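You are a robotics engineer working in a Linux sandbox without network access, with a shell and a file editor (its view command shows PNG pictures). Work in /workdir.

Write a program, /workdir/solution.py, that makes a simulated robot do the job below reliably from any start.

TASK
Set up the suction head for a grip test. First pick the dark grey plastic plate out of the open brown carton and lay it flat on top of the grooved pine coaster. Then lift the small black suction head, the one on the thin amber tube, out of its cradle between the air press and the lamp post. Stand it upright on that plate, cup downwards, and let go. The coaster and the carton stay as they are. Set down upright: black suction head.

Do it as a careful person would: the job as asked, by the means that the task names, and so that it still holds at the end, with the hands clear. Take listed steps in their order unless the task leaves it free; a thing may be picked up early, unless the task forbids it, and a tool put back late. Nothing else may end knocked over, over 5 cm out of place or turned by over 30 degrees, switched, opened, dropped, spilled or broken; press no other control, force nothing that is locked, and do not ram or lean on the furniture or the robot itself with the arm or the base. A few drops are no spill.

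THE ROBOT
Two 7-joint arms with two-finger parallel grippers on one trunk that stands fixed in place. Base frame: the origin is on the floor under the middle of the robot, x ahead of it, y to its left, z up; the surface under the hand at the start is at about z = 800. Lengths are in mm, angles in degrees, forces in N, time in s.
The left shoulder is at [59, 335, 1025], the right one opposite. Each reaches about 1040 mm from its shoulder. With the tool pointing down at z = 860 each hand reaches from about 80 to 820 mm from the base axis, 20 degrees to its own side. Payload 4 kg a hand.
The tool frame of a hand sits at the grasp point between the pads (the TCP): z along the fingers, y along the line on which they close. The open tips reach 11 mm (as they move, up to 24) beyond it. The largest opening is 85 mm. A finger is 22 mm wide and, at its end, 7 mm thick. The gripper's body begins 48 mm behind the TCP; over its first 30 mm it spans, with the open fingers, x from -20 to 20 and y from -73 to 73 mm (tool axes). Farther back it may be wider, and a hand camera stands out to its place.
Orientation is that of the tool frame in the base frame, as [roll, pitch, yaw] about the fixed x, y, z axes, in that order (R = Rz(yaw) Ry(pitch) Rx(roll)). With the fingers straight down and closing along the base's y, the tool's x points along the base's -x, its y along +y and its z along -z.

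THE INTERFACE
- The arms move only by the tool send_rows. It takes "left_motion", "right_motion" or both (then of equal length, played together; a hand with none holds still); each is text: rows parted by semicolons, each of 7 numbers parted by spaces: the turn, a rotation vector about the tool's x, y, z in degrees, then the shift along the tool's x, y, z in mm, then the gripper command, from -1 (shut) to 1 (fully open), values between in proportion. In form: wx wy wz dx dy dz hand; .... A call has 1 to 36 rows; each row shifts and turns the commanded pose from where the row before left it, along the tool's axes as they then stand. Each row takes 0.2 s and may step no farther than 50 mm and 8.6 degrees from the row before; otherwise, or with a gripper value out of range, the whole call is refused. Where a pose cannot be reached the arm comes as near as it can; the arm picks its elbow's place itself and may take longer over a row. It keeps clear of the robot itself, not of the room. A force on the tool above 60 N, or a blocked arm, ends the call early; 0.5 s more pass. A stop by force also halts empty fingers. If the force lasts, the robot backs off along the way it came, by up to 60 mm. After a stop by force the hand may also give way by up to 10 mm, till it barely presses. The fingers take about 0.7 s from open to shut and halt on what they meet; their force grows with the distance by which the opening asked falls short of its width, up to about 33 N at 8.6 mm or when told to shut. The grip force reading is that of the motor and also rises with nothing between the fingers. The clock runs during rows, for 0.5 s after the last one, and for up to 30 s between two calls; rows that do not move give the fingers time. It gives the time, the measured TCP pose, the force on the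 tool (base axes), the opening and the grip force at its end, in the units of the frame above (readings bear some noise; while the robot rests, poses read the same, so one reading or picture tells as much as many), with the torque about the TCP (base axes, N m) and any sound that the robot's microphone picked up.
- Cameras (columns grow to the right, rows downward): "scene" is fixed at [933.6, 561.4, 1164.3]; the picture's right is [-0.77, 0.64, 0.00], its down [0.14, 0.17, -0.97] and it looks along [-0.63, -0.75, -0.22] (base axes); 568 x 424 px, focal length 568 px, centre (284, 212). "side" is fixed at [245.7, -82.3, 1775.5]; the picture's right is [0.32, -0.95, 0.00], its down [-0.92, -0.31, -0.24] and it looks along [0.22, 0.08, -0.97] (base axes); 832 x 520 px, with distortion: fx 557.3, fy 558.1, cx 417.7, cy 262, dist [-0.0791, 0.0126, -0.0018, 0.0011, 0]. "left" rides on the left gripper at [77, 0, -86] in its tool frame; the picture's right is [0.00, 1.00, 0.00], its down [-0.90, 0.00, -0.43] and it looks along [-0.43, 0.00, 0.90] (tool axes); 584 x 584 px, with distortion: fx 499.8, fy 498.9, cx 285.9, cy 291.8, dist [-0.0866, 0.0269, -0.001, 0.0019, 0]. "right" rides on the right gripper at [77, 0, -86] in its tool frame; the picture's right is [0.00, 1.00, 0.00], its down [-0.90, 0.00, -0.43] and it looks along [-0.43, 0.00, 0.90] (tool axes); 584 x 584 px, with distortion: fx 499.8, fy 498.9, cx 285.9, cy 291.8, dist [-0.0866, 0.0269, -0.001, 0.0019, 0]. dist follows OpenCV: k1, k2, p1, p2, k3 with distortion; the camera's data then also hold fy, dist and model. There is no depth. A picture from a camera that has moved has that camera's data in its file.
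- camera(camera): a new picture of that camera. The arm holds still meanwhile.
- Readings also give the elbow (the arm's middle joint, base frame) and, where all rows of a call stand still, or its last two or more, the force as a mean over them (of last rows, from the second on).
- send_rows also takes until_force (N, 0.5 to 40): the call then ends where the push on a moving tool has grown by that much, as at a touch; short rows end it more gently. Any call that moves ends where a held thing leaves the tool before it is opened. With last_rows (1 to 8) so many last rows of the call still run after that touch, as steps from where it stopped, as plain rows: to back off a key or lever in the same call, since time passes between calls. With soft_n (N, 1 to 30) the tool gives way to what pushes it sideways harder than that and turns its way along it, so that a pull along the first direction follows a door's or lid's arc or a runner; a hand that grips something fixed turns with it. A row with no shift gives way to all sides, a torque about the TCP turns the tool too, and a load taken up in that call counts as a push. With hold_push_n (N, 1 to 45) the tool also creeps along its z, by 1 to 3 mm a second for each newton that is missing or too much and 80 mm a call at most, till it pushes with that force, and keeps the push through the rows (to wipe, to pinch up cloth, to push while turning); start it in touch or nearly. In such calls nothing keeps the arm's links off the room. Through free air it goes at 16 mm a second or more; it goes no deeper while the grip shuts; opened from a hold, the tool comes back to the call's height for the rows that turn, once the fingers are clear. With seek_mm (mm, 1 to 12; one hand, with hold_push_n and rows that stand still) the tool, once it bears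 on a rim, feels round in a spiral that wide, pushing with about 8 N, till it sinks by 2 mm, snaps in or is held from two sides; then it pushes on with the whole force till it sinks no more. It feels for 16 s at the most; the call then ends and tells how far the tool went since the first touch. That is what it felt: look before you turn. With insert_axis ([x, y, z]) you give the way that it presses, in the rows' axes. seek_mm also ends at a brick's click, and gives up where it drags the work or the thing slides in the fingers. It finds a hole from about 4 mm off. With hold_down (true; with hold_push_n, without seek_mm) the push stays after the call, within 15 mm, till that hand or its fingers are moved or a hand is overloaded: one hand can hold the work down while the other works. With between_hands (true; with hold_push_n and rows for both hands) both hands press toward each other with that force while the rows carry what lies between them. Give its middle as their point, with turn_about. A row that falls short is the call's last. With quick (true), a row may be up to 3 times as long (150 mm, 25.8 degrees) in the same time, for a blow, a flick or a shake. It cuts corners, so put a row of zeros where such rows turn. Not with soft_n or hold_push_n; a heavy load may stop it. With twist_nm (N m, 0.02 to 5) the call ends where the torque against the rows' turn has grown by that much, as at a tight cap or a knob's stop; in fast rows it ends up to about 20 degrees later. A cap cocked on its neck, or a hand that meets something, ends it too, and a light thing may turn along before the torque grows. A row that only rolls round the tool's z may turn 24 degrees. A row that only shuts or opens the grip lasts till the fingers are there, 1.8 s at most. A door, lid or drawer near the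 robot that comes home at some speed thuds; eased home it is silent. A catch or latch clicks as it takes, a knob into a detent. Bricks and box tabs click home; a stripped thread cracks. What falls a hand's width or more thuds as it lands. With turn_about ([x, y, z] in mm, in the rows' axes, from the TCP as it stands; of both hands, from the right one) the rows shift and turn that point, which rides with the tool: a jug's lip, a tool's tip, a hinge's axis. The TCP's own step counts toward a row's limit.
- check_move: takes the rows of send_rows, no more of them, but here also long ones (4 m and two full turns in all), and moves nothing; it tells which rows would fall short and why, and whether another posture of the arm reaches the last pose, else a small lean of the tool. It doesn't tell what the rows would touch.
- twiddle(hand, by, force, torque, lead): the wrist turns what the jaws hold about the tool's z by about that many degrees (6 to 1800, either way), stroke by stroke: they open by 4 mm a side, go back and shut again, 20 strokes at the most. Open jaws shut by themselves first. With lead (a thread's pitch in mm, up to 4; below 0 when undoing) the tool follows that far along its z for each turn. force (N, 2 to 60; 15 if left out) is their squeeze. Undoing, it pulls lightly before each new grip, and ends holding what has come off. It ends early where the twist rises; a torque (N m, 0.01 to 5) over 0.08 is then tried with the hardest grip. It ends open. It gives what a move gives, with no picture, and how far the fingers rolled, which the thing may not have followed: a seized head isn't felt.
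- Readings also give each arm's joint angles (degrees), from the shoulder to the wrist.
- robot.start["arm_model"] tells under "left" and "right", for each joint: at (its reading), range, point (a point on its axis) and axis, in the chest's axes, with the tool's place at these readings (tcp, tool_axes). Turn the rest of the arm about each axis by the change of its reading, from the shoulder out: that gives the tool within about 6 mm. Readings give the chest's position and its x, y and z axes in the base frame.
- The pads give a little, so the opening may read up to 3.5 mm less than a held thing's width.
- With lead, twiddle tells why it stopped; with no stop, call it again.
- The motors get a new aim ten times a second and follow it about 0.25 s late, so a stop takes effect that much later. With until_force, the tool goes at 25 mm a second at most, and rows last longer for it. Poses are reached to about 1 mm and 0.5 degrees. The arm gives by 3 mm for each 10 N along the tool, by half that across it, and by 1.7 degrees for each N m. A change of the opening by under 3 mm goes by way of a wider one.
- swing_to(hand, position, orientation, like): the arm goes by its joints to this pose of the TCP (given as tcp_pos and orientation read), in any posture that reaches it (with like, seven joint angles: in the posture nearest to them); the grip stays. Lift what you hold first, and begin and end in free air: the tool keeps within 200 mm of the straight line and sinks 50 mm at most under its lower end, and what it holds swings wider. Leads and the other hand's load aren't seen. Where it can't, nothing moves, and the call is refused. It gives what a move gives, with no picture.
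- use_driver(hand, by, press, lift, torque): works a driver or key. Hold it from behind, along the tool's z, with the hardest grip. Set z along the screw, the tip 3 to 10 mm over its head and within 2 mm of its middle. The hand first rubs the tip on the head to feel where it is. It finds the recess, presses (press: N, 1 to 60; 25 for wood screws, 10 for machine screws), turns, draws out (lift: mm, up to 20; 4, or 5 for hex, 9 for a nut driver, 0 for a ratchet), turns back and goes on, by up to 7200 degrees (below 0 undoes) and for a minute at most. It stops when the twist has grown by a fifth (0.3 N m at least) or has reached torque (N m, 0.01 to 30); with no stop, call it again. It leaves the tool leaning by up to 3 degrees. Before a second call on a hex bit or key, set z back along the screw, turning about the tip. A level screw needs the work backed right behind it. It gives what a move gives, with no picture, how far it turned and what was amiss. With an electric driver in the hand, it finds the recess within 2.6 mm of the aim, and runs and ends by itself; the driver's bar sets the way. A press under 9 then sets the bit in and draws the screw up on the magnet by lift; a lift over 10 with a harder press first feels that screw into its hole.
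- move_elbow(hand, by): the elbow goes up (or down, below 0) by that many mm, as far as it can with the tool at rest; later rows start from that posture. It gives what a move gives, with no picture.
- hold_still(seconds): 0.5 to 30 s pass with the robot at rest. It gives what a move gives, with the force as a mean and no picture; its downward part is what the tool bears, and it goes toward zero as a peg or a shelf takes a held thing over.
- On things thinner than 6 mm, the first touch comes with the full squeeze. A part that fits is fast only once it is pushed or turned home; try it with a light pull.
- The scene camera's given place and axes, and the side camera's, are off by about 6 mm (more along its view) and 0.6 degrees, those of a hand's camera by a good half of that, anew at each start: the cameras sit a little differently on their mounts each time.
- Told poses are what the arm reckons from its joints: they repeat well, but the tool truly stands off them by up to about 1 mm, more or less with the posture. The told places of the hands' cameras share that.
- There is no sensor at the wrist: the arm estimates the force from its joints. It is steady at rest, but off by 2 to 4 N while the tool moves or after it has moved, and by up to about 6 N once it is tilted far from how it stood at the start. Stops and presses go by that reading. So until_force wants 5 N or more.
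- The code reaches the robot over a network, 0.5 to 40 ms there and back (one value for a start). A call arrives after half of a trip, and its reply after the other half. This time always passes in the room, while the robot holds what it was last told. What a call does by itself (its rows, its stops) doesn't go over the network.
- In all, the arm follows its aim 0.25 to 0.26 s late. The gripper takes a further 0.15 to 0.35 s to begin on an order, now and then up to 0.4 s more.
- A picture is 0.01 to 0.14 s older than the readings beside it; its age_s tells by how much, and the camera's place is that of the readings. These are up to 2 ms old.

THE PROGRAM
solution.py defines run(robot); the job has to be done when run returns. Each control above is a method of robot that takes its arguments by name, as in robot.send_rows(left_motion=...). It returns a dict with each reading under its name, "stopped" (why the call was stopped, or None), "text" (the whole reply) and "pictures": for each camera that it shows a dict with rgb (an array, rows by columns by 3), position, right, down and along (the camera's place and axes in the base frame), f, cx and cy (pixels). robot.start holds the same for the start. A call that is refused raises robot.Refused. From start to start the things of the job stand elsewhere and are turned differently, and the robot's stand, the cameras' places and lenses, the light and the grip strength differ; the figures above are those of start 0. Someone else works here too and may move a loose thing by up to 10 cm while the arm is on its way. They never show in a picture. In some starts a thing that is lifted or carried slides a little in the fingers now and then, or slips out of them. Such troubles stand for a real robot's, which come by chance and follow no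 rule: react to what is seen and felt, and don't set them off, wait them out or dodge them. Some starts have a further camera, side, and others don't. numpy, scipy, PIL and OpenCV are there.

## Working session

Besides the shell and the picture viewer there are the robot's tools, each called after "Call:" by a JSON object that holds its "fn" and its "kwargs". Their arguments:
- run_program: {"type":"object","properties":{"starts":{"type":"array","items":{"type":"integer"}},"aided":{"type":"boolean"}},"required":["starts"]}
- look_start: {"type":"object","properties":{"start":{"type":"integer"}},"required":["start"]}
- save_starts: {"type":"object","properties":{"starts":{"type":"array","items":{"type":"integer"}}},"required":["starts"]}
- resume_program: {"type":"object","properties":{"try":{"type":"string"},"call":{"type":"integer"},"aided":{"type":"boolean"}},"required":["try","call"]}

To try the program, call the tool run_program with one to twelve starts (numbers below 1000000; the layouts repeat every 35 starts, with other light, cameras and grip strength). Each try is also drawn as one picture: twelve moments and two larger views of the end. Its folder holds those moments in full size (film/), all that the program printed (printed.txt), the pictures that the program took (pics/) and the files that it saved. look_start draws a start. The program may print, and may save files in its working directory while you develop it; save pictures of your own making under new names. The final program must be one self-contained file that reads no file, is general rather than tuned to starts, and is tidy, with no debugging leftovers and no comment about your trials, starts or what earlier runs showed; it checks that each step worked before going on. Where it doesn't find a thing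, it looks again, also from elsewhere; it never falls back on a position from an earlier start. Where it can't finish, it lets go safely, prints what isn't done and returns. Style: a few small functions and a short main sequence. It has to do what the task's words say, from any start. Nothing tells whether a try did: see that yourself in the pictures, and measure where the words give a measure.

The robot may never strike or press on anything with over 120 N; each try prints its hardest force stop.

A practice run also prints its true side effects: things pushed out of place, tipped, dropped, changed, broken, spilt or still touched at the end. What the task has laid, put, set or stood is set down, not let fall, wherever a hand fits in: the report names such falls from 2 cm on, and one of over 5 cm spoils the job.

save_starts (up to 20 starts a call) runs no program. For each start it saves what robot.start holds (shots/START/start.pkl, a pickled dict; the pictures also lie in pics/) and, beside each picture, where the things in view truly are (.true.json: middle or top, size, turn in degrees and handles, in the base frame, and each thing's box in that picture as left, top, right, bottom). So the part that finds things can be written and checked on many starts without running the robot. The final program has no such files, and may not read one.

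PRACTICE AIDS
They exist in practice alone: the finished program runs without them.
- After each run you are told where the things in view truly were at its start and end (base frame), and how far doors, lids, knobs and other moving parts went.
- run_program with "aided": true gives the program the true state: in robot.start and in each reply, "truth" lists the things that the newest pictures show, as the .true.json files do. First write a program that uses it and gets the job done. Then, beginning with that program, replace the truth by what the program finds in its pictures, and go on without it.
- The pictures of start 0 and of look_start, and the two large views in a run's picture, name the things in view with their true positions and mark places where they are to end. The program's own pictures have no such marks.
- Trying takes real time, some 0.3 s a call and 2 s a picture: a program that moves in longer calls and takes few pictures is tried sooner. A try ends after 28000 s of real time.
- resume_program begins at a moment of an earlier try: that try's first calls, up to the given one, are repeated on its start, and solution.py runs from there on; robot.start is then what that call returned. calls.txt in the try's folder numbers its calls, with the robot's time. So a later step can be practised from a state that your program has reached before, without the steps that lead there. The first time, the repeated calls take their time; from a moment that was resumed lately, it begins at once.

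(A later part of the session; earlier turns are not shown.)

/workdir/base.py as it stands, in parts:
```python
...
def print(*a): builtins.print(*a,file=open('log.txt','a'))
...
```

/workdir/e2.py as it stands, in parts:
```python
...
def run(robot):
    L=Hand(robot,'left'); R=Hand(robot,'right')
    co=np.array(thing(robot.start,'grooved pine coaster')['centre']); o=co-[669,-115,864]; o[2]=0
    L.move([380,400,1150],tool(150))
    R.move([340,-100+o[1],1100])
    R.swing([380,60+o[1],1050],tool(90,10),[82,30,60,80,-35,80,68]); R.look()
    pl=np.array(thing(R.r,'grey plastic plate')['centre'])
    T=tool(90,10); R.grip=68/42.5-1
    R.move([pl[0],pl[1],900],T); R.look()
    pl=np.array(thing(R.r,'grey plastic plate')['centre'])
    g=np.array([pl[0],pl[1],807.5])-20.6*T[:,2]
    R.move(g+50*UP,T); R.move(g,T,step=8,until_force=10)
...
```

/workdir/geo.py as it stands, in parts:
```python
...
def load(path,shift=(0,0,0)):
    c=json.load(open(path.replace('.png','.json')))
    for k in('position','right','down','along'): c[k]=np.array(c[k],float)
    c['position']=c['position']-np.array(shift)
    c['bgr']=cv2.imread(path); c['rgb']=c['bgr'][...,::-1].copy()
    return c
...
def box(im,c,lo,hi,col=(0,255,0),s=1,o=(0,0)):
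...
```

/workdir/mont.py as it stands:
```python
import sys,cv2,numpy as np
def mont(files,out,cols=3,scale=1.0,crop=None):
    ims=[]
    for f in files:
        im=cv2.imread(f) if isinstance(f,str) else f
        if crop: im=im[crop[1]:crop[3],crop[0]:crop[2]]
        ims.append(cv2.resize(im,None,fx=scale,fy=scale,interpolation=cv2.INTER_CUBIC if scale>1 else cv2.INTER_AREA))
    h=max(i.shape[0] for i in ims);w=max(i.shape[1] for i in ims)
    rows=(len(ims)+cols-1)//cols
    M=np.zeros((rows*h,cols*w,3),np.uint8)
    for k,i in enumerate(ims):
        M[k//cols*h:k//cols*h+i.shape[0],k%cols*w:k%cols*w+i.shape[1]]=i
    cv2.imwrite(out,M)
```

Call:
{"fn": "run_program", "kwargs": {"starts": [2,21], "aided": true}}

```text
start 2: the program ran to its end; ended at 58 s after 48 calls; force stops 0; side effects: none; picture: runs/007_start2/film.png
truly, at the start (base frame, mm): grey plastic plate middle [357.0, 95.0, 811.0], turned -90.0 degrees; grooved pine coaster middle [669.0, -115.0, 864.0], turned -90.0 degrees; black suction head middle [653.0, -245.0, 885.0], turned -90.0 degrees; coaster carton middle [357.0, 95.0, 822.0], turned -90.0 degrees; pine blank middle [572.0, 297.0, 834.0], turned -88.0 degrees; press platen middle [651.0, 7.0, 946.0], slid to -0.0 (shut 0.0, open 70.0); cork scrap middle [607.0, -338.0, 879.0], turned -90.0 degrees; pine blank middle [571.0, 297.0, 822.0], turned -88.0 degrees; clamp pad middle [527.0, -84.0, 830.0], slid to -0.0 (shut 0.0, open 30.0); pine blank middle [572.0, 297.0, 810.0], turned -90.0 degrees; cork scrap middle [627.0, -339.0, 879.0], turned -90.0 degrees; short grey plastic strip middle [537.0, -368.0, 808.0], turned -90.0 degrees; blue parts box middle [570.0, 355.0, 822.0], turned -90.0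 degrees; transfer pusher middle [681.0, -219.0, 873.0], slid to -0.0 (shut 0.0, open 122.0); clear acrylic offcut middle [444.0, -354.0, 755.0], turned -108.0 degrees; pine blank middle [569.0, 412.0, 834.0], turned -89.0 degrees
truly, at the end (base frame, mm): grey plastic plate middle [669.0, -116.0, 877.0], turned -180.0 degrees; grooved pine coaster middle [669.0, -115.0, 864.0], turned -90.0 degrees; black suction head middle [680.0, -124.0, 908.0], turned -35.0 degrees; press platen middle [651.0, 7.0, 946.0], slid to -0.0 (shut 0.0, open 70.0); transfer pusher middle [681.0, -219.0, 873.0], slid to -0.0 (shut 0.0, open 122.0); clamp pad middle [527.0, -84.0, 830.0], slid to -0.0 (shut 0.0, open 30.0); cork scrap middle [607.0, -338.0, 879.0], turned -90.0 degrees; cork scrap middle [627.0, -339.0, 879.0], turned -90.0 degrees; amber vacuum tube middle [843.0, -218.0, 828.0]; short grey plastic strip middle [537.0, -368.0, 808.0], turned -90.0 degrees; pine blank middle [569.0, 412.0, 834.0], turned -89.0 degrees; long grey plastic bar middle [537.0, -431.0, 809.0], turned -90.0 degrees; clear acrylic offcut middle [444.0, -354.0, 755.0], turned -108.0 degrees; pine blank middle [571.0, 414.0, 822.0], turned -91.0 degrees; pine blank middle [572.0, 297.0, 834.0], turned -88.0 degrees; pine blank middle [862.0, -365.0, 855.0], turned -90.0 degrees
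truly, parts that move: press platen slides from 0 (shut) to 70 (open) mm: -0 at the start, -0 to -0 on the way, -0 at the end; clamp pad slides from 0 (shut) to 30 (open) mm: -0 at the start, -0 to -0 on the way, -0 at the end; transfer pusher slides from 0 (shut) to 122 (open) mm: -0 at the start, -0 to -0 on the way, -0 at the end

start 21: the program ran to its end; ended at 59 s after 48 calls; force stops 0; side effects: none; picture: runs/007_start21/film.png
truly, at the start (base frame, mm): grey plastic plate middle [364.0, 45.0, 811.0], turned -90.0 degrees; grooved pine coaster middle [669.0, -165.0, 864.0], turned -90.0 degrees; black suction head middle [653.0, -295.0, 885.0], turned -90.0 degrees; coaster carton middle [364.0, 45.0, 822.0], turned -90.0 degrees; clamp pad middle [527.0, -134.0, 830.0], slid to -0.0 (shut 0.0, open 30.0); cork scrap middle [607.0, -388.0, 879.0], turned -90.0 degrees; cork scrap middle [627.0, -389.0, 879.0], turned -90.0 degrees; press platen middle [651.0, -43.0, 946.0], slid to -0.0 (shut 0.0, open 70.0); short grey plastic strip middle [544.0, -418.0, 808.0], turned -90.0 degrees; transfer pusher middle [681.0, -269.0, 873.0], slid to -0.0 (shut 0.0, open 122.0); clear acrylic offcut middle [444.0, -404.0, 755.0], turned -108.0 degrees; pine blank middle [572.0, 247.0, 834.0], turned -88.0 degrees; pine blank middle [571.0, 247.0, 822.0], turned -88.0 degrees; long grey plastic bar middle [544.0, -481.0, 809.0], turned -90.0 degrees; pine blank middle [572.0, 247.0, 810.0], turned -90.0 degrees; blue parts box middle [570.0, 305.0, 822.0], turned -90.0 degrees
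truly, at the end (base frame, mm): grey plastic plate middle [669.0, -165.0, 877.0], turned -180.0 degrees; grooved pine coaster middle [669.0, -165.0, 864.0], turned -90.0 degrees; black suction head middle [680.0, -174.0, 908.0], turned -35.0 degrees; press platen middle [651.0, -43.0, 946.0], slid to -0.0 (shut 0.0, open 70.0); transfer pusher middle [681.0, -269.0, 873.0], slid to -0.0 (shut 0.0, open 122.0); clamp pad middle [527.0, -134.0, 830.0], slid to -0.0 (shut 0.0, open 30.0); cork scrap middle [607.0, -388.0, 879.0], turned -90.0 degrees; cork scrap middle [627.0, -389.0, 879.0], turned -90.0 degrees; amber vacuum tube middle [843.0, -267.0, 828.0]; pine blank middle [569.0, 362.0, 834.0], turned -89.0 degrees; clear acrylic offcut middle [444.0, -404.0, 755.0], turned -108.0 degrees; pine blank middle [571.0, 364.0, 822.0], turned -91.0 degrees; coaster carton middle [364.0, 45.0, 822.0], turned -90.0 degrees; pine blank middle [862.0, -415.0, 855.0], turned -90.0 degrees; pine blank middle [570.0, 362.0, 810.0], turned -88.0 degrees; thin grey plastic shim middle [898.0, 25.0, 857.0], turned -90.0 degrees
truly, parts that move: clamp pad slides from 0 (shut) to 30 (open) mm: -0 at the start, -0 to -0 on the way, -0 at the end; press platen slides from 0 (shut) to 70 (open) mm: -0 at the start, -0 to -0 on the way, -0 at the end; transfer pusher slides from 0 (shut) to 122 (open) mm: -0 at the start, -0 to -0 on the way, -0 at the end; fittings drawer slides from 0 (shut) to 340 (open) mm: 0 at the start, 0 to 0 on the way, 0 at the end; feeder pusher slides from 0 (shut) to 106 (open) mm: -0 at the start, -0 to -0 on the way, -0 at the end
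```

```bash
cd /workdir; sed -i "s/L.move(\[380,400,1150\],tool(150))/L.move([380,400,1150],tool(-140))/" e2.py; cat base.py e2.py > solution.py
```

```text
(no output)
```

Call:
{"fn": "run_program", "kwargs": {"starts": [3,4,7,10,11,13,19,24], "aided": true}}

```text
start 3: the program ran to its end; ended at 58 s after 48 calls; force stops 0; side effects: none; picture: runs/008_start3/film.png
truly, at the start (base frame, mm): grey plastic plate middle [356.0, 145.0, 811.0], turned -90.0 degrees; grooved pine coaster middle [669.0, -65.0, 864.0], turned -90.0 degrees; black suction head middle [653.0, -195.0, 885.0], turned -90.0 degrees; press platen middle [651.0, 57.0, 946.0], slid to -0.0 (shut 0.0, open 70.0); coaster carton middle [356.0, 145.0, 822.0], turned -90.0 degrees; clamp pad middle [527.0, -34.0, 830.0], slid to -0.0 (shut 0.0, open 30.0); cork scrap middle [607.0, -288.0, 879.0], turned -90.0 degrees; pine blank middle [572.0, 347.0, 834.0], turned -88.0 degrees; pine blank middle [571.0, 347.0, 822.0], turned -88.0 degrees; cork scrap middle [627.0, -289.0, 879.0], turned -90.0 degrees; short grey plastic strip middle [536.0, -318.0, 808.0], turned -90.0 degrees; clear acrylic offcut middle [444.0, -304.0, 755.0], turned -108.0 degrees; pine blank middle [572.0, 347.0, 810.0], turned -90.0 degrees; transfer pusher middle [681.0, -169.0, 873.0], slid to -0.0 (shut 0.0, open 122.0); long grey plastic bar middle [536.0, -381.0, 809.0], turned -90.0 degrees; blue parts box middle [570.0, 405.0, 822.0], turned -90.0 degrees
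truly, at the end (base frame, mm): grey plastic plate middle [668.0, -65.0, 877.0], turned 180.0 degrees; grooved pine coaster middle [669.0, -65.0, 864.0], turned -90.0 degrees; black suction head middle [680.0, -73.0, 908.0], turned -35.0 degrees; press platen middle [651.0, 57.0, 946.0], slid to -0.0 (shut 0.0, open 70.0); transfer pusher middle [681.0, -169.0, 873.0], slid to -0.0 (shut 0.0, open 122.0); clamp pad middle [527.0, -34.0, 830.0], slid to -0.0 (shut 0.0, open 30.0); cork scrap middle [607.0, -288.0, 879.0], turned -90.0 degrees; cork scrap middle [627.0, -289.0, 879.0], turned -90.0 degrees; amber vacuum tube middle [843.0, -166.0, 828.0]; short grey plastic strip middle [536.0, -318.0, 808.0], turned -90.0 degrees; long grey plastic bar middle [536.0, -381.0, 809.0], turned -90.0 degrees; pine blank middle [569.0, 462.0, 834.0], turned -89.0 degrees; pine blank middle [572.0, 347.0, 834.0], turned -88.0 degrees; clear acrylic offcut middle [444.0, -304.0, 755.0], turned -108.0 degrees; pine blank middle [571.0, 347.0, 822.0], turned -88.0 degrees; pine blank middle [571.0, 464.0, 822.0], turned -91.0 degrees
truly, parts that move: press platen slides from 0 (shut) to 70 (open) mm: -0 at the start, -0 to -0 on the way, -0 at the end; clamp pad slides from 0 (shut) to 30 (open) mm: -0 at the start, -0 to -0 on the way, -0 at the end; transfer pusher slides from 0 (shut) to 122 (open) mm: -0 at the start, -0 to -0 on the way, -0 at the end

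start 4: the program ran to its end; ended at 59 s after 48 calls; force stops 0; side effects: none; picture: runs/008_start4/film.png
truly, at the start (base frame, mm): grey plastic plate middle [361.0, 45.0, 811.0], turned -90.0 degrees; grooved pine coaster middle [669.0, -165.0, 864.0], turned -90.0 degrees; black suction head middle [653.0, -295.0, 885.0], turned -90.0 degrees; press platen middle [651.0, -43.0, 946.0], slid to -0.0 (shut 0.0, open 70.0); coaster carton middle [361.0, 45.0, 822.0], turned -90.0 degrees; clamp pad middle [527.0, -134.0, 830.0], slid to -0.0 (shut 0.0, open 30.0); cork scrap middle [607.0, -388.0, 879.0], turned -90.0 degrees; pine blank middle [572.0, 247.0, 834.0], turned -88.0 degrees; pine blank middle [571.0, 247.0, 822.0], turned -88.0 degrees; cork scrap middle [627.0, -389.0, 879.0], turned -90.0 degrees; pine blank middle [572.0, 247.0, 810.0], turned -90.0 degrees; short grey plastic strip middle [541.0, -418.0, 808.0], turned -90.0 degrees; clear acrylic offcut middle [444.0, -404.0, 755.0], turned -108.0 degrees; transfer pusher middle [681.0, -269.0, 873.0], slid to -0.0 (shut 0.0, open 122.0); blue parts box middle [570.0, 305.0, 822.0], turned -90.0 degrees; long grey plastic bar middle [541.0, -481.0, 809.0], turned -90.0 degrees
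truly, at the end (base frame, mm): grey plastic plate middle [670.0, -166.0, 877.0], turned -180.0 degrees; grooved pine coaster middle [669.0, -165.0, 864.0], turned -90.0 degrees; black suction head middle [680.0, -174.0, 908.0], turned -35.0 degrees; press platen middle [651.0, -43.0, 946.0], slid to -0.0 (shut 0.0, open 70.0); transfer pusher middle [681.0, -269.0, 873.0], slid to -0.0 (shut 0.0, open 122.0); clamp pad middle [527.0, -134.0, 830.0], slid to -0.0 (shut 0.0, open 30.0); cork scrap middle [607.0, -388.0, 879.0], turned -90.0 degrees; cork scrap middle [627.0, -389.0, 879.0], turned -90.0 degrees; amber vacuum tube middle [843.0, -267.0, 828.0]; short grey plastic strip middle [541.0, -418.0, 808.0], turned -90.0 degrees; pine blank middle [569.0, 362.0, 834.0], turned -89.0 degrees; long grey plastic bar middle [541.0, -481.0, 809.0], turned -90.0 degrees; clear acrylic offcut middle [444.0, -404.0, 755.0], turned -108.0 degrees; pine blank middle [571.0, 364.0, 822.0], turned -91.0 degrees; coaster carton middle [361.0, 45.0, 822.0], turned -90.0 degrees; pine blank middle [862.0, -415.0, 855.0], turned -90.0 degrees
truly, parts that move: press platen slides from 0 (shut) to 70 (open) mm: -0 at the start, -0 to -0 on the way, -0 at the end; clamp pad slides from 0 (shut) to 30 (open) mm: -0 at the start, -0 to -0 on the way, -0 at the end; transfer pusher slides from 0 (shut) to 122 (open) mm: -0 at the start, -0 to -0 on the way, -0 at the end

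start 7: the program ran to its end; ended at 57 s after 48 calls; force stops 0; side effects: none; picture: runs/008_start7/film.png
truly, at the start (base frame, mm): grey plastic plate middle [363.0, 95.0, 811.0], turned -90.0 degrees; grooved pine coaster middle [669.0, -115.0, 864.0], turned -90.0 degrees; black suction head middle [653.0, -245.0, 885.0], turned -90.0 degrees; clamp pad middle [527.0, -84.0, 830.0], slid to -0.0 (shut 0.0, open 30.0); coaster carton middle [363.0, 95.0, 822.0], turned -90.0 degrees; press platen middle [651.0, 7.0, 946.0], slid to -0.0 (shut 0.0, open 70.0); cork scrap middle [607.0, -338.0, 879.0], turned -90.0 degrees; transfer pusher middle [681.0, -219.0, 873.0], slid to -0.0 (shut 0.0, open 122.0); pine blank middle [572.0, 297.0, 834.0], turned -88.0 degrees; cork scrap middle [627.0, -339.0, 879.0], turned -90.0 degrees; pine blank middle [571.0, 297.0, 822.0], turned -88.0 degrees; pine blank middle [572.0, 297.0, 810.0], turned -90.0 degrees; short grey plastic strip middle [543.0, -368.0, 808.0], turned -90.0 degrees; clear acrylic offcut middle [444.0, -354.0, 755.0], turned -108.0 degrees; blue parts box middle [570.0, 355.0, 822.0], turned -90.0 degrees; long grey plastic bar middle [543.0, -431.0, 809.0], turned -90.0 degrees
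truly, at the end (base frame, mm): grey plastic plate middle [668.0, -115.0, 877.0], turned 180.0 degrees; grooved pine coaster middle [669.0, -115.0, 864.0], turned -90.0 degrees; black suction head middle [680.0, -124.0, 908.0], turned -35.0 degrees; press platen middle [651.0, 7.0, 946.0], slid to -0.0 (shut 0.0, open 70.0); transfer pusher middle [681.0, -219.0, 873.0], slid to -0.0 (shut 0.0, open 122.0); clamp pad middle [527.0, -84.0, 830.0], slid to -0.0 (shut 0.0, open 30.0); cork scrap middle [607.0, -338.0, 879.0], turned -90.0 degrees; cork scrap middle [627.0, -339.0, 879.0], turned -90.0 degrees; amber vacuum tube middle [843.0, -218.0, 828.0]; short grey plastic strip middle [543.0, -368.0, 808.0], turned -90.0 degrees; pine blank middle [569.0, 412.0, 834.0], turned -89.0 degrees; long grey plastic bar middle [543.0, -431.0, 809.0], turned -90.0 degrees; pine blank middle [571.0, 414.0, 822.0], turned -91.0 degrees; clear acrylic offcut middle [444.0, -354.0, 755.0], turned -108.0 degrees; pine blank middle [572.0, 297.0, 834.0], turned -88.0 degrees; coaster carton middle [363.0, 95.0, 822.0], turned -90.0 degrees
truly, parts that move: clamp pad slides from 0 (shut) to 30 (open) mm: -0 at the start, -0 to -0 on the way, -0 at the end; press platen slides from 0 (shut) to 70 (open) mm: -0 at the start, -0 to -0 on the way, -0 at the end; transfer pusher slides from 0 (shut) to 122 (open) mm: -0 at the start, -0 to -0 on the way, -0 at the end

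start 10: the program ran to its end; ended at 60 s after 48 calls; force stops 0; side effects: none; picture: runs/008_start10/film.png
truly, at the start (base frame, mm): grey plastic plate middle [416.0, 45.0, 811.0], turned -90.0 degrees; grooved pine coaster middle [719.0, -165.0, 864.0], turned -90.0 degrees; black suction head middle [703.0, -295.0, 885.0], turned -90.0 degrees; coaster carton middle [416.0, 45.0, 822.0], turned -90.0 degrees; press platen middle [701.0, -43.0, 946.0], slid to -0.0 (shut 0.0, open 70.0); clamp pad middle [577.0, -134.0, 830.0], slid to -0.0 (shut 0.0, open 30.0); pine blank middle [622.0, 247.0, 834.0], turned -88.0 degrees; pine blank middle [621.0, 247.0, 822.0], turned -88.0 degrees; pine blank middle [622.0, 247.0, 810.0], turned -90.0 degrees; cork scrap middle [657.0, -388.0, 879.0], turned -90.0 degrees; cork scrap middle [677.0, -389.0, 879.0], turned -90.0 degrees; blue parts box middle [620.0, 305.0, 822.0], turned -90.0 degrees; transfer pusher middle [731.0, -269.0, 873.0], slid to -0.0 (shut 0.0, open 122.0); pine blank middle [619.0, 362.0, 834.0], turned -89.0 degrees; short grey plastic strip middle [596.0, -418.0, 808.0], turned -90.0 degrees; clear acrylic offcut middle [494.0, -404.0, 755.0], turned -108.0 degrees
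truly, at the end (base frame, mm): grey plastic plate middle [719.0, -166.0, 877.0], turned -180.0 degrees; grooved pine coaster middle [719.0, -165.0, 864.0], turned -90.0 degrees; black suction head middle [730.0, -174.0, 908.0], turned -36.0 degrees; press platen middle [701.0, -43.0, 946.0], slid to -0.0 (shut 0.0, open 70.0); transfer pusher middle [731.0, -269.0, 873.0], slid to -0.0 (shut 0.0, open 122.0); clamp pad middle [577.0, -134.0, 830.0], slid to -0.0 (shut 0.0, open 30.0); cork scrap middle [657.0, -388.0, 879.0], turned -90.0 degrees; cork scrap middle [677.0, -389.0, 879.0], turned -90.0 degrees; amber vacuum tube middle [893.0, -266.0, 828.0]; short grey plastic strip middle [596.0, -418.0, 808.0], turned -90.0 degrees; long grey plastic bar middle [594.0, -481.0, 809.0], turned -90.0 degrees; clear acrylic offcut middle [494.0, -404.0, 755.0], turned -108.0 degrees; coaster carton middle [416.0, 45.0, 822.0], turned -90.0 degrees; pine blank middle [912.0, -415.0, 855.0], turned -90.0 degrees; thin grey plastic shim middle [948.0, 25.0, 857.0], turned -90.0 degrees; pine blank middle [619.0, 362.0, 834.0], turned -89.0 degrees
truly, parts that move: press platen slides from 0 (shut) to 70 (open) mm: -0 at the start, -0 to -0 on the way, -0 at the end; clamp pad slides from 0 (shut) to 30 (open) mm: -0 at the start, -0 to -0 on the way, -0 at the end; transfer pusher slides from 0 (shut) to 122 (open) mm: -0 at the start, -0 to -0 on the way, -0 at the end; red swing clamp lever turns from 0 (shut) to 85 (open) degrees: 85 at the start, 85 to 85 on the way, 85 at the end

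start 11: the program ran to its end; ended at 60 s after 48 calls; force stops 0; side effects: none; picture: runs/008_start11/film.png
truly, at the start (base frame, mm): grey plastic plate middle [404.0, 95.0, 811.0], turned -90.0 degrees; grooved pine coaster middle [719.0, -115.0, 864.0], turned -90.0 degrees; black suction head middle [703.0, -245.0, 885.0], turned -90.0 degrees; coaster carton middle [404.0, 95.0, 822.0], turned -90.0 degrees; clamp pad middle [577.0, -84.0, 830.0], slid to -0.0 (shut 0.0, open 30.0); press platen middle [701.0, 7.0, 946.0], slid to -0.0 (shut 0.0, open 70.0); pine blank middle [622.0, 297.0, 834.0], turned -88.0 degrees; cork scrap middle [657.0, -338.0, 879.0], turned -90.0 degrees; pine blank middle [621.0, 297.0, 822.0], turned -88.0 degrees; cork scrap middle [677.0, -339.0, 879.0], turned -90.0 degrees; pine blank middle [622.0, 297.0, 810.0], turned -90.0 degrees; transfer pusher middle [731.0, -219.0, 873.0], slid to -0.0 (shut 0.0, open 122.0); work lamp button middle [504.0, -302.0, 1541.0], slid to -0.0 (shut 0.0, open 4.0); short grey plastic strip middle [584.0, -368.0, 808.0], turned -90.0 degrees; blue parts box middle [620.0, 355.0, 822.0], turned -90.0 degrees; clear acrylic offcut middle [494.0, -354.0, 755.0], turned -108.0 degrees
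truly, at the end (base frame, mm): grey plastic plate middle [719.0, -115.0, 877.0], turned -180.0 degrees; grooved pine coaster middle [719.0, -115.0, 864.0], turned -90.0 degrees; black suction head middle [730.0, -123.0, 908.0], turned -36.0 degrees; press platen middle [701.0, 7.0, 946.0], slid to -0.0 (shut 0.0, open 70.0); transfer pusher middle [731.0, -219.0, 873.0], slid to -0.0 (shut 0.0, open 122.0); clamp pad middle [577.0, -84.0, 830.0], slid to -0.0 (shut 0.0, open 30.0); cork scrap middle [657.0, -338.0, 879.0], turned -90.0 degrees; cork scrap middle [677.0, -339.0, 879.0], turned -90.0 degrees; amber vacuum tube middle [893.0, -216.0, 828.0]; short grey plastic strip middle [584.0, -368.0, 808.0], turned -90.0 degrees; long grey plastic bar middle [584.0, -431.0, 809.0], turned -90.0 degrees; clear acrylic offcut middle [494.0, -354.0, 755.0], turned -108.0 degrees; coaster carton middle [404.0, 95.0, 822.0], turned -90.0 degrees; thin grey plastic shim middle [948.0, 75.0, 857.0], turned -90.0 degrees; pine blank middle [619.0, 412.0, 834.0], turned -89.0 degrees; pine blank middle [621.0, 414.0, 822.0], turned -91.0 degrees
truly, parts that move: clamp pad slides from 0 (shut) to 30 (open) mm: -0 at the start, -0 to -0 on the way, -0 at the end; press platen slides from 0 (shut) to 70 (open) mm: -0 at the start, -0 to -0 on the way, -0 at the end; transfer pusher slides from 0 (shut) to 122 (open) mm: -0 at the start, -0 to -0 on the way, -0 at the end; work lamp button slides from 0 (shut) to 4 (open) mm: -0 at the start, -0 to -0 on the way, -0 at the end

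start 13: the program ran to its end; ended at 60 s after 48 calls; force stops 0; side effects: none; picture: runs/008_start13/film.png
truly, at the start (base frame, mm): grey plastic plate middle [414.0, 45.0, 811.0], turned -90.0 degrees; grooved pine coaster middle [719.0, -165.0, 864.0], turned -90.0 degrees; black suction head middle [703.0, -295.0, 885.0], turned -90.0 degrees; coaster carton middle [414.0, 45.0, 822.0], turned -90.0 degrees; pine blank middle [622.0, 247.0, 834.0], turned -88.0 degrees; pine blank middle [621.0, 247.0, 822.0], turned -88.0 degrees; pine blank middle [622.0, 247.0, 810.0], turned -90.0 degrees; press platen middle [701.0, -43.0, 946.0], slid to -0.0 (shut 0.0, open 70.0); blue parts box middle [620.0, 305.0, 822.0], turned -90.0 degrees; clamp pad middle [577.0, -134.0, 830.0], slid to -0.0 (shut 0.0, open 30.0); pine blank middle [619.0, 362.0, 834.0], turned -89.0 degrees; pine blank middle [621.0, 364.0, 822.0], turned -91.0 degrees; pine blank middle [620.0, 362.0, 810.0], turned -88.0 degrees; fittings drawer middle [406.0, 43.0, 675.0], slid to 0.0 (shut 0.0, open 340.0); blue glue dauber middle [740.0, 245.0, 826.0], turned -80.0 degrees; cork scrap middle [657.0, -388.0, 879.0], turned -90.0 degrees
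truly, at the end (base frame, mm): grey plastic plate middle [720.0, -165.0, 877.0], turned -179.0 degrees; grooved pine coaster middle [719.0, -165.0, 864.0], turned -90.0 degrees; black suction head middle [733.0, -174.0, 908.0], turned -35.0 degrees; press platen middle [701.0, -43.0, 946.0], slid to -0.0 (shut 0.0, open 70.0); transfer pusher middle [731.0, -269.0, 873.0], slid to -0.0 (shut 0.0, open 122.0); clamp pad middle [577.0, -134.0, 830.0], slid to -0.0 (shut 0.0, open 30.0); cork scrap middle [657.0, -388.0, 879.0], turned -90.0 degrees; cork scrap middle [677.0, -389.0, 879.0], turned -90.0 degrees; amber vacuum tube middle [894.0, -266.0, 828.0]; short grey plastic strip middle [594.0, -418.0, 808.0], turned -90.0 degrees; long grey plastic bar middle [594.0, -481.0, 809.0], turned -90.0 degrees; clear acrylic offcut middle [494.0, -404.0, 755.0], turned -108.0 degrees; coaster carton middle [414.0, 45.0, 822.0], turned -90.0 degrees; pine blank middle [912.0, -415.0, 855.0], turned -90.0 degrees; thin grey plastic shim middle [948.0, 25.0, 857.0], turned -90.0 degrees; pine blank middle [619.0, 362.0, 834.0], turned -89.0 degrees
truly, parts that move: press platen slides from 0 (shut) to 70 (open) mm: -0 at the start, -0 to -0 on the way, -0 at the end; clamp pad slides from 0 (shut) to 30 (open) mm: -0 at the start, -0 to -0 on the way, -0 at the end; fittings drawer slides from 0 (shut) to 340 (open) mm: 0 at the start, 0 to 0 on the way, 0 at the end; transfer pusher slides from 0 (shut) to 122 (open) mm: -0 at the start, -0 to -0 on the way, -0 at the end; feeder pusher slides from 0 (shut) to 106 (open) mm: -0 at the start, -0 to -0 on the way, -0 at the end

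start 19: the program ran to its end; ended at 60 s after 48 calls; force stops 0; side effects: none; picture: runs/008_start19/film.png
truly, at the start (base frame, mm): grey plastic plate middle [408.0, 145.0, 811.0], turned -90.0 degrees; grooved pine coaster middle [719.0, -65.0, 864.0], turned -90.0 degrees; black suction head middle [703.0, -195.0, 885.0], turned -90.0 degrees; coaster carton middle [408.0, 145.0, 822.0], turned -90.0 degrees; pine blank middle [622.0, 347.0, 834.0], turned -88.0 degrees; pine blank middle [621.0, 347.0, 822.0], turned -88.0 degrees; pine blank middle [622.0, 347.0, 810.0], turned -90.0 degrees; press platen middle [701.0, 57.0, 946.0], slid to -0.0 (shut 0.0, open 70.0); blue parts box middle [620.0, 405.0, 822.0], turned -90.0 degrees; pine blank middle [619.0, 462.0, 834.0], turned -89.0 degrees; pine blank middle [621.0, 464.0, 822.0], turned -91.0 degrees; cork scrap middle [657.0, -288.0, 879.0], turned -90.0 degrees; pine blank middle [620.0, 462.0, 810.0], turned -88.0 degrees; clamp pad middle [577.0, -34.0, 830.0], slid to -0.0 (shut 0.0, open 30.0); cork scrap middle [677.0, -289.0, 879.0], turned -90.0 degrees; blue glue dauber middle [740.0, 345.0, 826.0], turned -80.0 degrees
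truly, at the end (base frame, mm): grey plastic plate middle [720.0, -67.0, 877.0], turned 180.0 degrees; grooved pine coaster middle [719.0, -65.0, 864.0], turned -90.0 degrees; black suction head middle [732.0, -76.0, 908.0], turned -35.0 degrees; press platen middle [701.0, 57.0, 946.0], slid to -0.0 (shut 0.0, open 70.0); transfer pusher middle [731.0, -169.0, 873.0], slid to -0.0 (shut 0.0, open 122.0); clamp pad middle [577.0, -34.0, 830.0], slid to -0.0 (shut 0.0, open 30.0); cork scrap middle [657.0, -288.0, 879.0], turned -90.0 degrees; cork scrap middle [677.0, -289.0, 879.0], turned -90.0 degrees; amber vacuum tube middle [894.0, -169.0, 828.0]; short grey plastic strip middle [588.0, -318.0, 808.0], turned -90.0 degrees; long grey plastic bar middle [588.0, -381.0, 809.0], turned -90.0 degrees; clear acrylic offcut middle [494.0, -304.0, 755.0], turned -108.0 degrees; pine blank middle [912.0, -315.0, 855.0], turned -90.0 degrees; coaster carton middle [408.0, 145.0, 822.0], turned -90.0 degrees; thin grey plastic shim middle [948.0, 125.0, 857.0], turned -90.0 degrees; pine blank middle [619.0, 462.0, 834.0], turned -89.0 degrees
truly, parts that move: press platen slides from 0 (shut) to 70 (open) mm: -0 at the start, -0 to -0 on the way, -0 at the end; clamp pad slides from 0 (shut) to 30 (open) mm: -0 at the start, -0 to -0 on the way, -0 at the end; transfer pusher slides from 0 (shut) to 122 (open) mm: -0 at the start, -0 to -0 on the way, -0 at the end

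start 24: the program ran to its end; ended at 61 s after 48 calls; force stops 0; side effects: none; picture: runs/008_start24/film.png
truly, at the start (base frame, mm): grey plastic plate middle [414.0, 45.0, 811.0], turned -90.0 degrees; grooved pine coaster middle [719.0, -165.0, 864.0], turned -90.0 degrees; black suction head middle [703.0, -295.0, 885.0], turned -90.0 degrees; coaster carton middle [414.0, 45.0, 822.0], turned -90.0 degrees; clamp pad middle [577.0, -134.0, 830.0], slid to -0.0 (shut 0.0, open 30.0); press platen middle [701.0, -43.0, 946.0], slid to -0.0 (shut 0.0, open 70.0); cork scrap middle [657.0, -388.0, 879.0], turned -90.0 degrees; cork scrap middle [677.0, -389.0, 879.0], turned -90.0 degrees; transfer pusher middle [731.0, -269.0, 873.0], slid to -0.0 (shut 0.0, open 122.0); short grey plastic strip middle [594.0, -418.0, 808.0], turned -90.0 degrees; clear acrylic offcut middle [494.0, -404.0, 755.0], turned -108.0 degrees; pine blank middle [622.0, 247.0, 834.0], turned -88.0 degrees; work lamp button middle [504.0, -352.0, 1541.0], slid to -0.0 (shut 0.0, open 4.0); pine blank middle [621.0, 247.0, 822.0], turned -88.0 degrees
truly, at the end (base frame, mm): grey plastic plate middle [719.0, -165.0, 877.0], turned -180.0 degrees; grooved pine coaster middle [719.0, -165.0, 864.0], turned -90.0 degrees; black suction head middle [730.0, -174.0, 908.0], turned -35.0 degrees; press platen middle [701.0, -43.0, 946.0], slid to -0.0 (shut 0.0, open 70.0); transfer pusher middle [731.0, -269.0, 873.0], slid to -0.0 (shut 0.0, open 122.0); clamp pad middle [577.0, -134.0, 830.0], slid to -0.0 (shut 0.0, open 30.0); cork scrap middle [657.0, -388.0, 879.0], turned -90.0 degrees; cork scrap middle [677.0, -389.0, 879.0], turned -90.0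 degrees; amber vacuum tube middle [893.0, -266.0, 828.0]; short grey plastic strip middle [594.0, -418.0, 808.0], turned -90.0 degrees; long grey plastic bar middle [594.0, -481.0, 809.0], turned -90.0 degrees; clear acrylic offcut middle [494.0, -404.0, 755.0], turned -108.0 degrees; coaster carton middle [414.0, 45.0, 822.0], turned -90.0 degrees; pine blank middle [912.0, -415.0, 855.0], turned -90.0 degrees; thin grey plastic shim middle [948.0, 25.0, 857.0], turned -90.0 degrees; pine blank middle [619.0, 362.0, 834.0], turned -89.0 degrees
truly, parts that move: clamp pad slides from 0 (shut) to 30 (open) mm: -0 at the start, -0 to -0 on the way, -0 at the end; press platen slides from 0 (shut) to 70 (open) mm: -0 at the start, -0 to -0 on the way, -0 at the end; transfer pusher slides from 0 (shut) to 122 (open) mm: -0 at the start, -0 to -0 on the way, -0 at the end; work lamp button slides from 0 (shut) to 4 (open) mm: -0 at the start, -0 to -0 on the way, -0 at the end; fittings drawer slides from 0 (shut) to 340 (open) mm: 0 at the start, 0 to 0 on the way, 0 at the end; packing drawer slides from 0 (shut) to 340 (open) mm: 0 at the start, 0 to 0 on the way, 0 at the end
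```

```bash
cd /workdir; cat > an1.py <<'E'
import re,sys,glob,numpy as np
from scipy.spatial.transform import Rotation as Rot
np.set_printoptions(suppress=True,precision=0)
for d in sorted(glob.glob('runs/00[78]_*')):
    out=[];ex=[]
    for l in open(d+'/log.txt'):
        m=re.search(r'right t \S+ p \[(.*?)\] o (\[.*?\]).* w (\S+) gf (\S+) F (\[.*?\]) (.*)',l)
        if m:
            p=np.array(m[1].split(),float);R=Rot.from_euler('xyz',eval(m[2]),degrees=True).as_matrix();w=float(m[3]);gf=float(m[4])
            if not m[6].startswith('None'): ex.append((round(p[2],1),m[5]))
        if 'EXTRA' in l: ex.append(l.strip()[:120])
        if 'LOOK' in l and gf>10:
            T={t[0]:t for t in eval(l.split('None',1)[1])}
            t=T[' plate' if w>40 else 'n head']; out.append(f"{R.T@(np.array(t[1])-p)}{t[3]}")
    print(d[5:],' '.join(out).replace('. ',' ').replace('.]',']'),'\n      ',ex)
E
python3 an1.py; grep -h "stopped" runs/008_start3/log.txt | cut -c150-
```

```text
007_start2 [ 1  0 17]0 [ 1  0 16]0 [ 0  0 22]0 [-2 -0 27]3 [-1  0 26]0 [ 9 -0 32]0 [ 9  0 32]1 [ 9 -0 35]0 [ 8  0 35]1 
       [(np.float64(903.8), '[-0.7 -0.5  3.5]'), (np.float64(940.1), '[-1.3  0.   2.7]')]
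007_start21 [-1  0 18]0 [-0  0 18]0 [-0  1 22]0 [-0  0 23]0 [-0  0 22]0 [ 9  0 32]0 [ 9 -1 32]1 [10  1 31]0 [ 9  0 32]0 
       [(np.float64(900.1), '[-1.2 -0.1  2. ]'), (np.float64(936.5), '[1.3 0.8 3.6]')]
008_start10 [ 0  0 18]0 [ 1  0 18]0 [ 1  0 18]1 [ 1  0 18]1 [ 1  1 18]0 [ 9  0 32]0 [ 9 -0 33]0 [ 9  0 33]0 [ 9  0 32]0 
       [(np.float64(894.7), '[ 0.3 -0.9  2.8]'), (np.float64(936.9), '[-1.2 -0.2  1.4]')]
008_start11 [ 0  1 17]0 [ 1  0 17]1 [ 1  0 17]0 [ 1 -0 17]0 [ 2  0 16]0 [ 8 -1 32]0 [ 9 -0 32]1 [ 9 -0 32]0 [ 9  0 32]0 
       [(np.float64(893.8), '[ 1.2 -0.2  2.9]'), (np.float64(936.5), '[0.4 1.5 2.1]')]
008_start13 [ 1  0 16]0 [ 1  0 16]0 [ 2 -0 16]0 [ 1 -0 16]0 [ 1 -0 17]0 [10 -1 32]0 [10 -0 32]0 [10 -0 32]0 [10 -0 32]0 
       []
008_start19 [ 1  1 17]0 [ 1  1 16]1 [ 2  1 16]0 [ 1  1 17]0 [ 2  1 16]0 [10 -1 33]0 [10  0 33]0 [11 -0 32]0 [10  0 33]0 
       [(np.float64(893.3), '[ 0. -1.  2.]'), (np.float64(937.3), '[ 1.  -0.6  1.8]')]
008_start24 [ 1  0 17]0 [ 1 -0 17]1 [ 1  0 17]0 [ 1  0 17]0 [ 1 -0 17]0 [ 9  0 32]0 [10  0 32]0 [ 9 -0 32]0 [ 9  1 32]1 
       [(np.float64(936.9), '[-2.1 -0.6  0.3]')]
008_start3 [-0 -0 17]0 [ 0 -1 17]0 [-1  0 16]0 [-0  0 16]0 [-1  0 17]0 [10  1 33]0 [10  1 32]0 [ 9  0 33]0 [10  0 32]0 
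       [(np.float64(893.8), '[-0.2 -0.1  1.3]'), (np.float64(937.1), '[ 0.1 -1.1  1.4]')]
008_start4 [ 0 -0 17]0 [ 0 -0 17]0 [ 1  1 16]0 [ 1  1 16]0 [ 1  1 16]0 [10  0 32]0 [ 9  0 32]0 [ 9  2 33]1 [ 9  1 32]0 
       [(np.float64(893.8), '[-0.5  0.4  3.3]'), (np.float64(937.0), '[ 1.5 -2.1  1.7]')]
008_start7 [ 1  0 17]0 [ 0 -0 16]1 [-1  0 26]1 [-2 -0 26]1 [-1  0 27]0 [10 -0 32]0 [10  0 32]1 [ 8  0 36]1 [ 8  0 36]1 
       [(np.float64(903.4), '[-0.1 -1.9  1.4]'), (np.float64(941.0), '[ 0.  -1.1  0.2]')]
.0] w 50.7 gf 30.2 F [-0.2 -0.1  1.3] stopped in row 6 (right hand): the force on the tool changed by as much as was asked; the commanded pose now lies on the row's line, as far along as the tool got []
211.9] w 16.8 gf 30.6 F [ 0.1 -1.1  1.4] stopped in row 10 (right hand): the force on the tool changed by as much as was asked; the commanded pose now lies on the row's line, as far along as the tool got []
```

```bash
cd /workdir
ls runs/008_start3/pics | grep png | tr '\n' ' '; python3 - <<'E'
from geo import *
from mont import *
c=load('runs/008_start3/pics/005_right.png')
c.update(position=np.array([77,0,-86.]),right=np.array([0,1.,0]),down=np.array([-.9033,0,-.429]),along=np.array([-.429,0,.9033]))
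ims=[]
for o,sg in (((0,360),-1),((420,360),1)):
    im=cv2.resize((255*(c['bgr'][o[1]:,o[0]:o[0]+164]/255.)**.6).astype('uint8'),None,fx=3,fy=3,interpolation=cv2.INTER_CUBIC)
    box(im,c,(-11,sg*42.6,-26),(11,sg*49.6,11),s=3,o=o); ims.append(im)
im=cv2.imread('runs/005_start1/pics/046_scene.png')[150:260,130:250]; ims.append(cv2.resize((255*(im/255.)**.55).astype('uint8'),None,fx=4,fy=4,interpolation=cv2.INTER_CUBIC))
im=cv2.imread('runs/005_start1/pics/064_scene.png')[260:370,310:430]; ims[-1]=np.r_[cv2.resize((255*(cv2.imread('runs/005_start1/pics/046_scene.png')[300:384,220:340]/255.)**.55).astype('uint8'),None,fx=4,fy=4,interpolation=cv2.INTER_CUBIC),cv2.resize((255*(cv2.imread('runs/005_start1/pics/064_scene.png')[290:374,310:430]/255.)**.55).astype('uint8'),None,fx=4,fy=4,interpolation=cv2.INTER_CUBIC)]
mont(ims,'v/a.png',3)
E
```

```text
000_left.png 000_right.png 000_scene.png 000_side.png 005_right.png 007_right.png 012_right.png 014_right.png 019_right.png 021_right.png 025_right.png 028_right.png 031_right.png 033_right.png 035_right.png 039_right.png 041_right.png 044_right.png 047_right.png 051_right.png 053_right.png 055_right.png 
```

View /workdir/v/a.png

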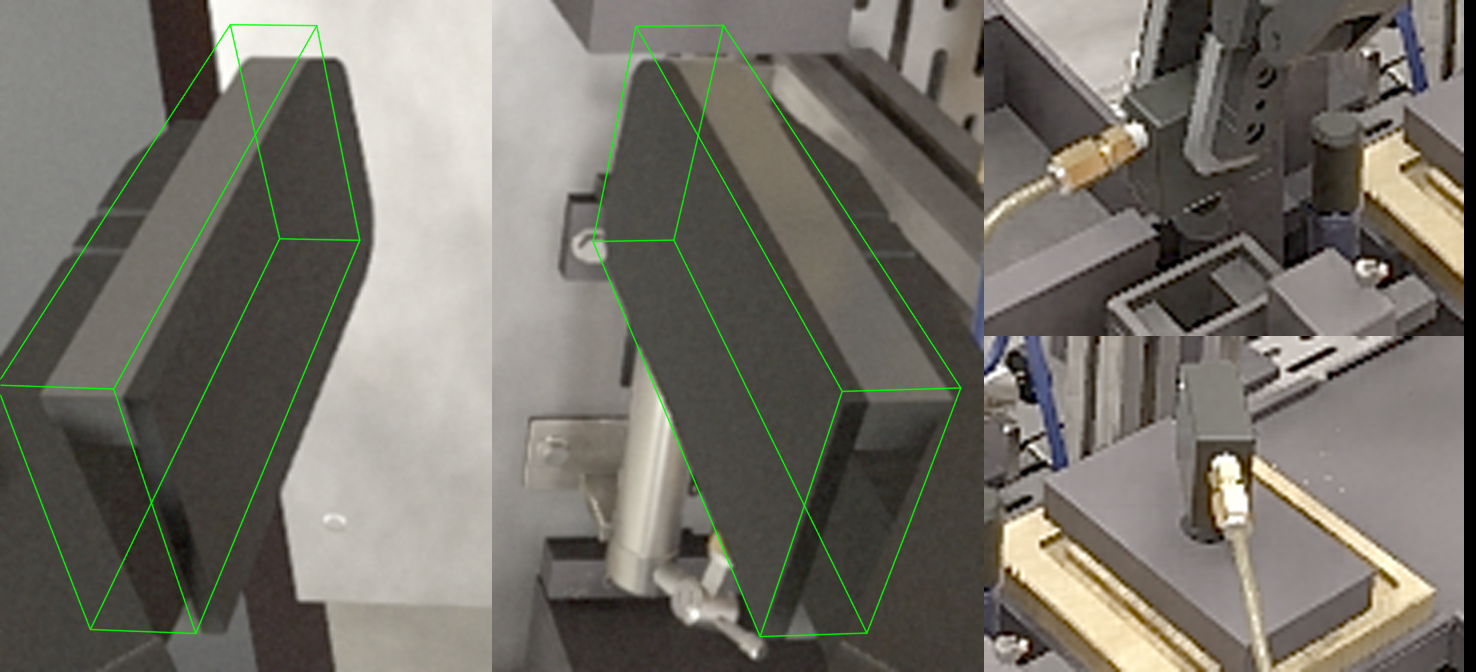

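```bash
cd /workdir; cat > vis.py <<'E'
import itertools
import cv2
import numpy as np
from scipy.ndimage import map_coordinates
from scipy.optimize import least_squares
from scipy.spatial.transform import Rotation


def pose(position=(0, 0, 0), roll=0.0, pitch=0.0, yaw=0.0):
    frame = np.eye(4)
    frame[:3, :3] = Rotation.from_euler("xyz", [roll, pitch, yaw], degrees=True).as_matrix()
    frame[:3, 3] = position
    return frame


def apply(frame, points):
    return np.asarray(points, float) @ frame[:3, :3].T + frame[:3, 3]


def box_edges(size, eye):
    """Edges, seen from eye, of a box that hangs under the origin."""
    low, high = np.array([-size[0] / 2, -size[1] / 2, -size[2]]), np.array([size[0] / 2, size[1] / 2, 0])
    edges = []
    for axis in range(3):
        others = [k for k in range(3) if k != axis]
        for sides in itertools.product((0, 1), repeat=2):
            if any(eye[k] > high[k] if side else eye[k] < low[k] for k, side in zip(others, sides)):
                ends = np.array([low, high], float)
                for k, side in zip(others, sides):
                    ends[:, k] = (low, high)[side][k]
                edges.append(ends)
    return edges


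class Picture:
    def __init__(self, data, mount_error=np.zeros(3)):
        self.axes = np.array([data["right"], data["down"], data["along"]], float)
        self.eye = np.array(data["position"], float) + mount_error
        self.focal = np.array([data["f"], data.get("fy", data["f"])])
        self.centre = np.array([data["cx"], data["cy"]])
        self.dist = np.array(data.get("dist", np.zeros(5)))
        rgb = np.asarray(data["rgb"], np.float32) / 255
        self.lab = cv2.GaussianBlur(cv2.cvtColor(rgb, cv2.COLOR_RGB2Lab), (0, 0), 0.8)

    def pixels(self, points):
        q = (points - self.eye) @ self.axes.T
        x, y = (np.clip(q[..., k] / np.maximum(q[..., 2], 1), -1, 1) for k in (0, 1))
        k1, k2, p1, p2, k3 = self.dist
        r = x * x + y * y
        gain = 1 + r * (k1 + r * (k2 + r * k3))
        bent = np.stack([x * gain + 2 * p1 * x * y + p2 * (r + 2 * x * x),
                         y * gain + 2 * p2 * x * y + p1 * (r + 2 * y * y)], -1)
        return bent * self.focal + self.centre

    def colours(self, pixels):
        return np.stack([map_coordinates(self.lab[..., k], [pixels[..., 1], pixels[..., 0]], order=1, cval=np.nan)
                         for k in range(3)], -1)

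    def fit(self, edges, place, spread, reaches=(6, 3, 2), count=16):
        along = np.linspace(0.1, 0.9, count)[:, None]
        points = np.concatenate([a + along * (b - a) for a, b in edges])
        ahead = points + np.repeat([(b - a) * 0.01 for a, b in edges], count, axis=0)
        value = np.zeros(len(spread))
        for reach in reaches:
            at = self.pixels(apply(place(value), points))
            tangent = self.pixels(apply(place(value), ahead)) - at
            normal = tangent[:, ::-1] * [1, -1] / (np.linalg.norm(tangent, axis=1)[:, None] + 1e-9)
            steps = np.arange(-reach - 1, reach + 1.1, 0.25)
            profile = self.colours(at[:, None] + steps[:, None] * normal[:, None])
            change = np.nan_to_num(np.linalg.norm(profile[:, 8:] - profile[:, :-8], axis=2))
            best = change.argmax(axis=1)
            sharp = (change.max(axis=1) > 1.5) & (best > 0) & (best < change.shape[1] - 1)
            found = at + steps[4:-4][best, None] * normal
            miss = lambda v: ((self.pixels(apply(place(v), points)) - found) * normal).sum(axis=1)
            value = least_squares(lambda v: np.r_[miss(v)[sharp], v / spread], value, loss="cauchy", f_scale=reach / 3).x
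        return value, np.mean(sharp & (abs(miss(value)) < 1)), (found, sharp, miss(value))
E
cat > data.py <<'E'
import re,glob,json,numpy as np
from geo import load
from vis import *
def looks(d):
    out=[];F=sorted(glob.glob(d+'/pics/*_right.png'))[1:]
    for l in open(d+'/log.txt'):
        m=re.search(r'right t \S+ p \[(.*?)\] o (\[.*?\]).* w (\S+) gf (\S+)',l)
        if m: T=pose(np.array(m[1].split(),float),*eval(m[2]));w=float(m[3])
        if 'LOOK None' in l:
            out.append(dict(c=load(F[len(out)]),T=T,w=w,truth={t[0].strip():t for t in eval(l.split('None',1)[1])}))
    return out
RUNS=sorted(glob.glob('runs/00[78]_*'))
E
cat > cal1.py <<'E'
from data import *
import pickle
np.set_printoptions(suppress=True,precision=2,linewidth=200)
def square(a,b): 
    P=np.array([[-a,-b,0],[a,-b,0],[a,b,0],[-a,b,0]])/2; return [np.array([P[i],P[(i+1)%4]]) for i in range(4)]
res={}
for d in RUNS:
    L=looks(d); obs=[]
    for k,name,size,z in[(0,'plate',(87,51),819),(1,'plate',(87,51),819),(7,'oaster',(95,95),870),(4,'oaster',(95,95),870),(-1,'oaster',(95,95),870)]:
        l=L[k]; t=l['truth'][name]; P=Picture(l['c']); F=pose((*t[1][:2],z),yaw=t[2]); E=square(*size)
        v,q,(found,sharp,miss)=P.fit(E,lambda v:F@pose(v[:3],yaw=v[3]),np.array([5,5,5,2.]),(14,8,4,2))
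        along=np.linspace(0.1,0.9,16)[:,None]; pts=np.concatenate([a+along*(b-a) for a,b in E]); ah=pts+np.repeat([(b-a)*.01 for a,b in E],16,0)
        tg=P.pixels(apply(F,ah))-P.pixels(apply(F,pts)); n=tg[:,::-1]*[1,-1]/np.linalg.norm(tg,axis=1)[:,None]
        ok=sharp&(abs(miss)<1); obs.append((l,P,name,F,pts[ok],found[ok],n[ok]))
    def f(x):
        r=[]
        for l,P,name,F,pts,found,n in obs:
            W=apply(pose(np.r_[x[6:8] if name=='plate' else x[8:10],0])@F,pts)
            R=l['T'][:3,:3]; dR=R@Rotation.from_rotvec(np.radians(x[3:6])).as_matrix()@R.T
            W=(W-P.eye-R@x[:3])@dR+P.eye
            r.append(((P.pixels(W)-found)*n).sum(1))
        return np.r_[np.concatenate(r),x[6:]*4,x[3:6]]
    s=least_squares(f,np.zeros(10),loss='soft_l1'); res[d]=s.x
    l=L[0]; print(d[5:],s.x,f(s.x).std().round(2),[len(o[4]) for o in obs], apply(np.linalg.inv(l['T']),l['c']['position']))
pickle.dump(res,open('cal.pkl','wb'))
E
python3 cal1.py
```

```text
007_start2 [-1.13  1.73  4.72 -0.22 -0.34 -0.18  0.59 -1.58  0.82  0.41] 1.54 [64, 64, 47, 41, 48] [ 77.32   0.8  -86.91]
007_start21 [ 2.39 -1.65  3.46  0.05 -0.32  0.15 -0.6  -1.05  2.17 -0.66] 2.26 [64, 63, 49, 58, 48] [ 76.07  -0.14 -87.13]
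008_start10 [ 1.85 -1.07 -0.58 -0.17 -0.44 -0.15 -0.4  -0.75  1.57 -0.48] 1.63 [64, 63, 54, 48, 48] [ 76.06   0.26 -87.11]
008_start11 [-2.1  -0.01  3.88 -0.12 -0.49 -0.28 -0.35 -0.77  0.98 -0.28] 1.48 [64, 64, 48, 39, 46] [ 76.76   0.25 -87.09]
008_start13 [-3.77  4.07  3.51 -0.06 -0.15  0.18  0.08  0.23 -0.22  0.08] 4.14 [64, 64, 46, 38, 53] [ 78.08  -0.31 -87.38]
008_start19 [ 2.94  1.06 -5.74 -0.41 -0.63 -0.24 -0.73 -0.56  0.45 -0.76] 1.44 [64, 64, 44, 40, 48] [ 76.39  -1.06 -87.45]
008_start24 [-3.44 -0.3   2.45 -0.09 -0.33  0.1  -0.8  -0.42  0.43 -0.54] 3.1 [64, 64, 52, 36, 49] [ 75.95  -0.6  -87.34]
008_start3 [ 2.62  0.74 -0.63  0.33 -0.84  0.1   0.89 -0.94  1.18  0.72] 2.49 [64, 64, 53, 48, 47] [ 78.07  -0.12 -87.28]
008_start4 [ 2.11 -2.08 -7.96  0.11 -0.24  0.16  1.33 -0.65  1.15  1.49] 1.72 [64, 64, 46, 42, 47] [ 76.99   1.04 -85.94]
008_start7 [-1.85  0.28 -2.62  0.01 -0.26  0.12 -0.18 -0.86  0.64 -0.21] 1.36 [64, 64, 50, 42, 47] [ 75.92  -0.24 -87.34]
```

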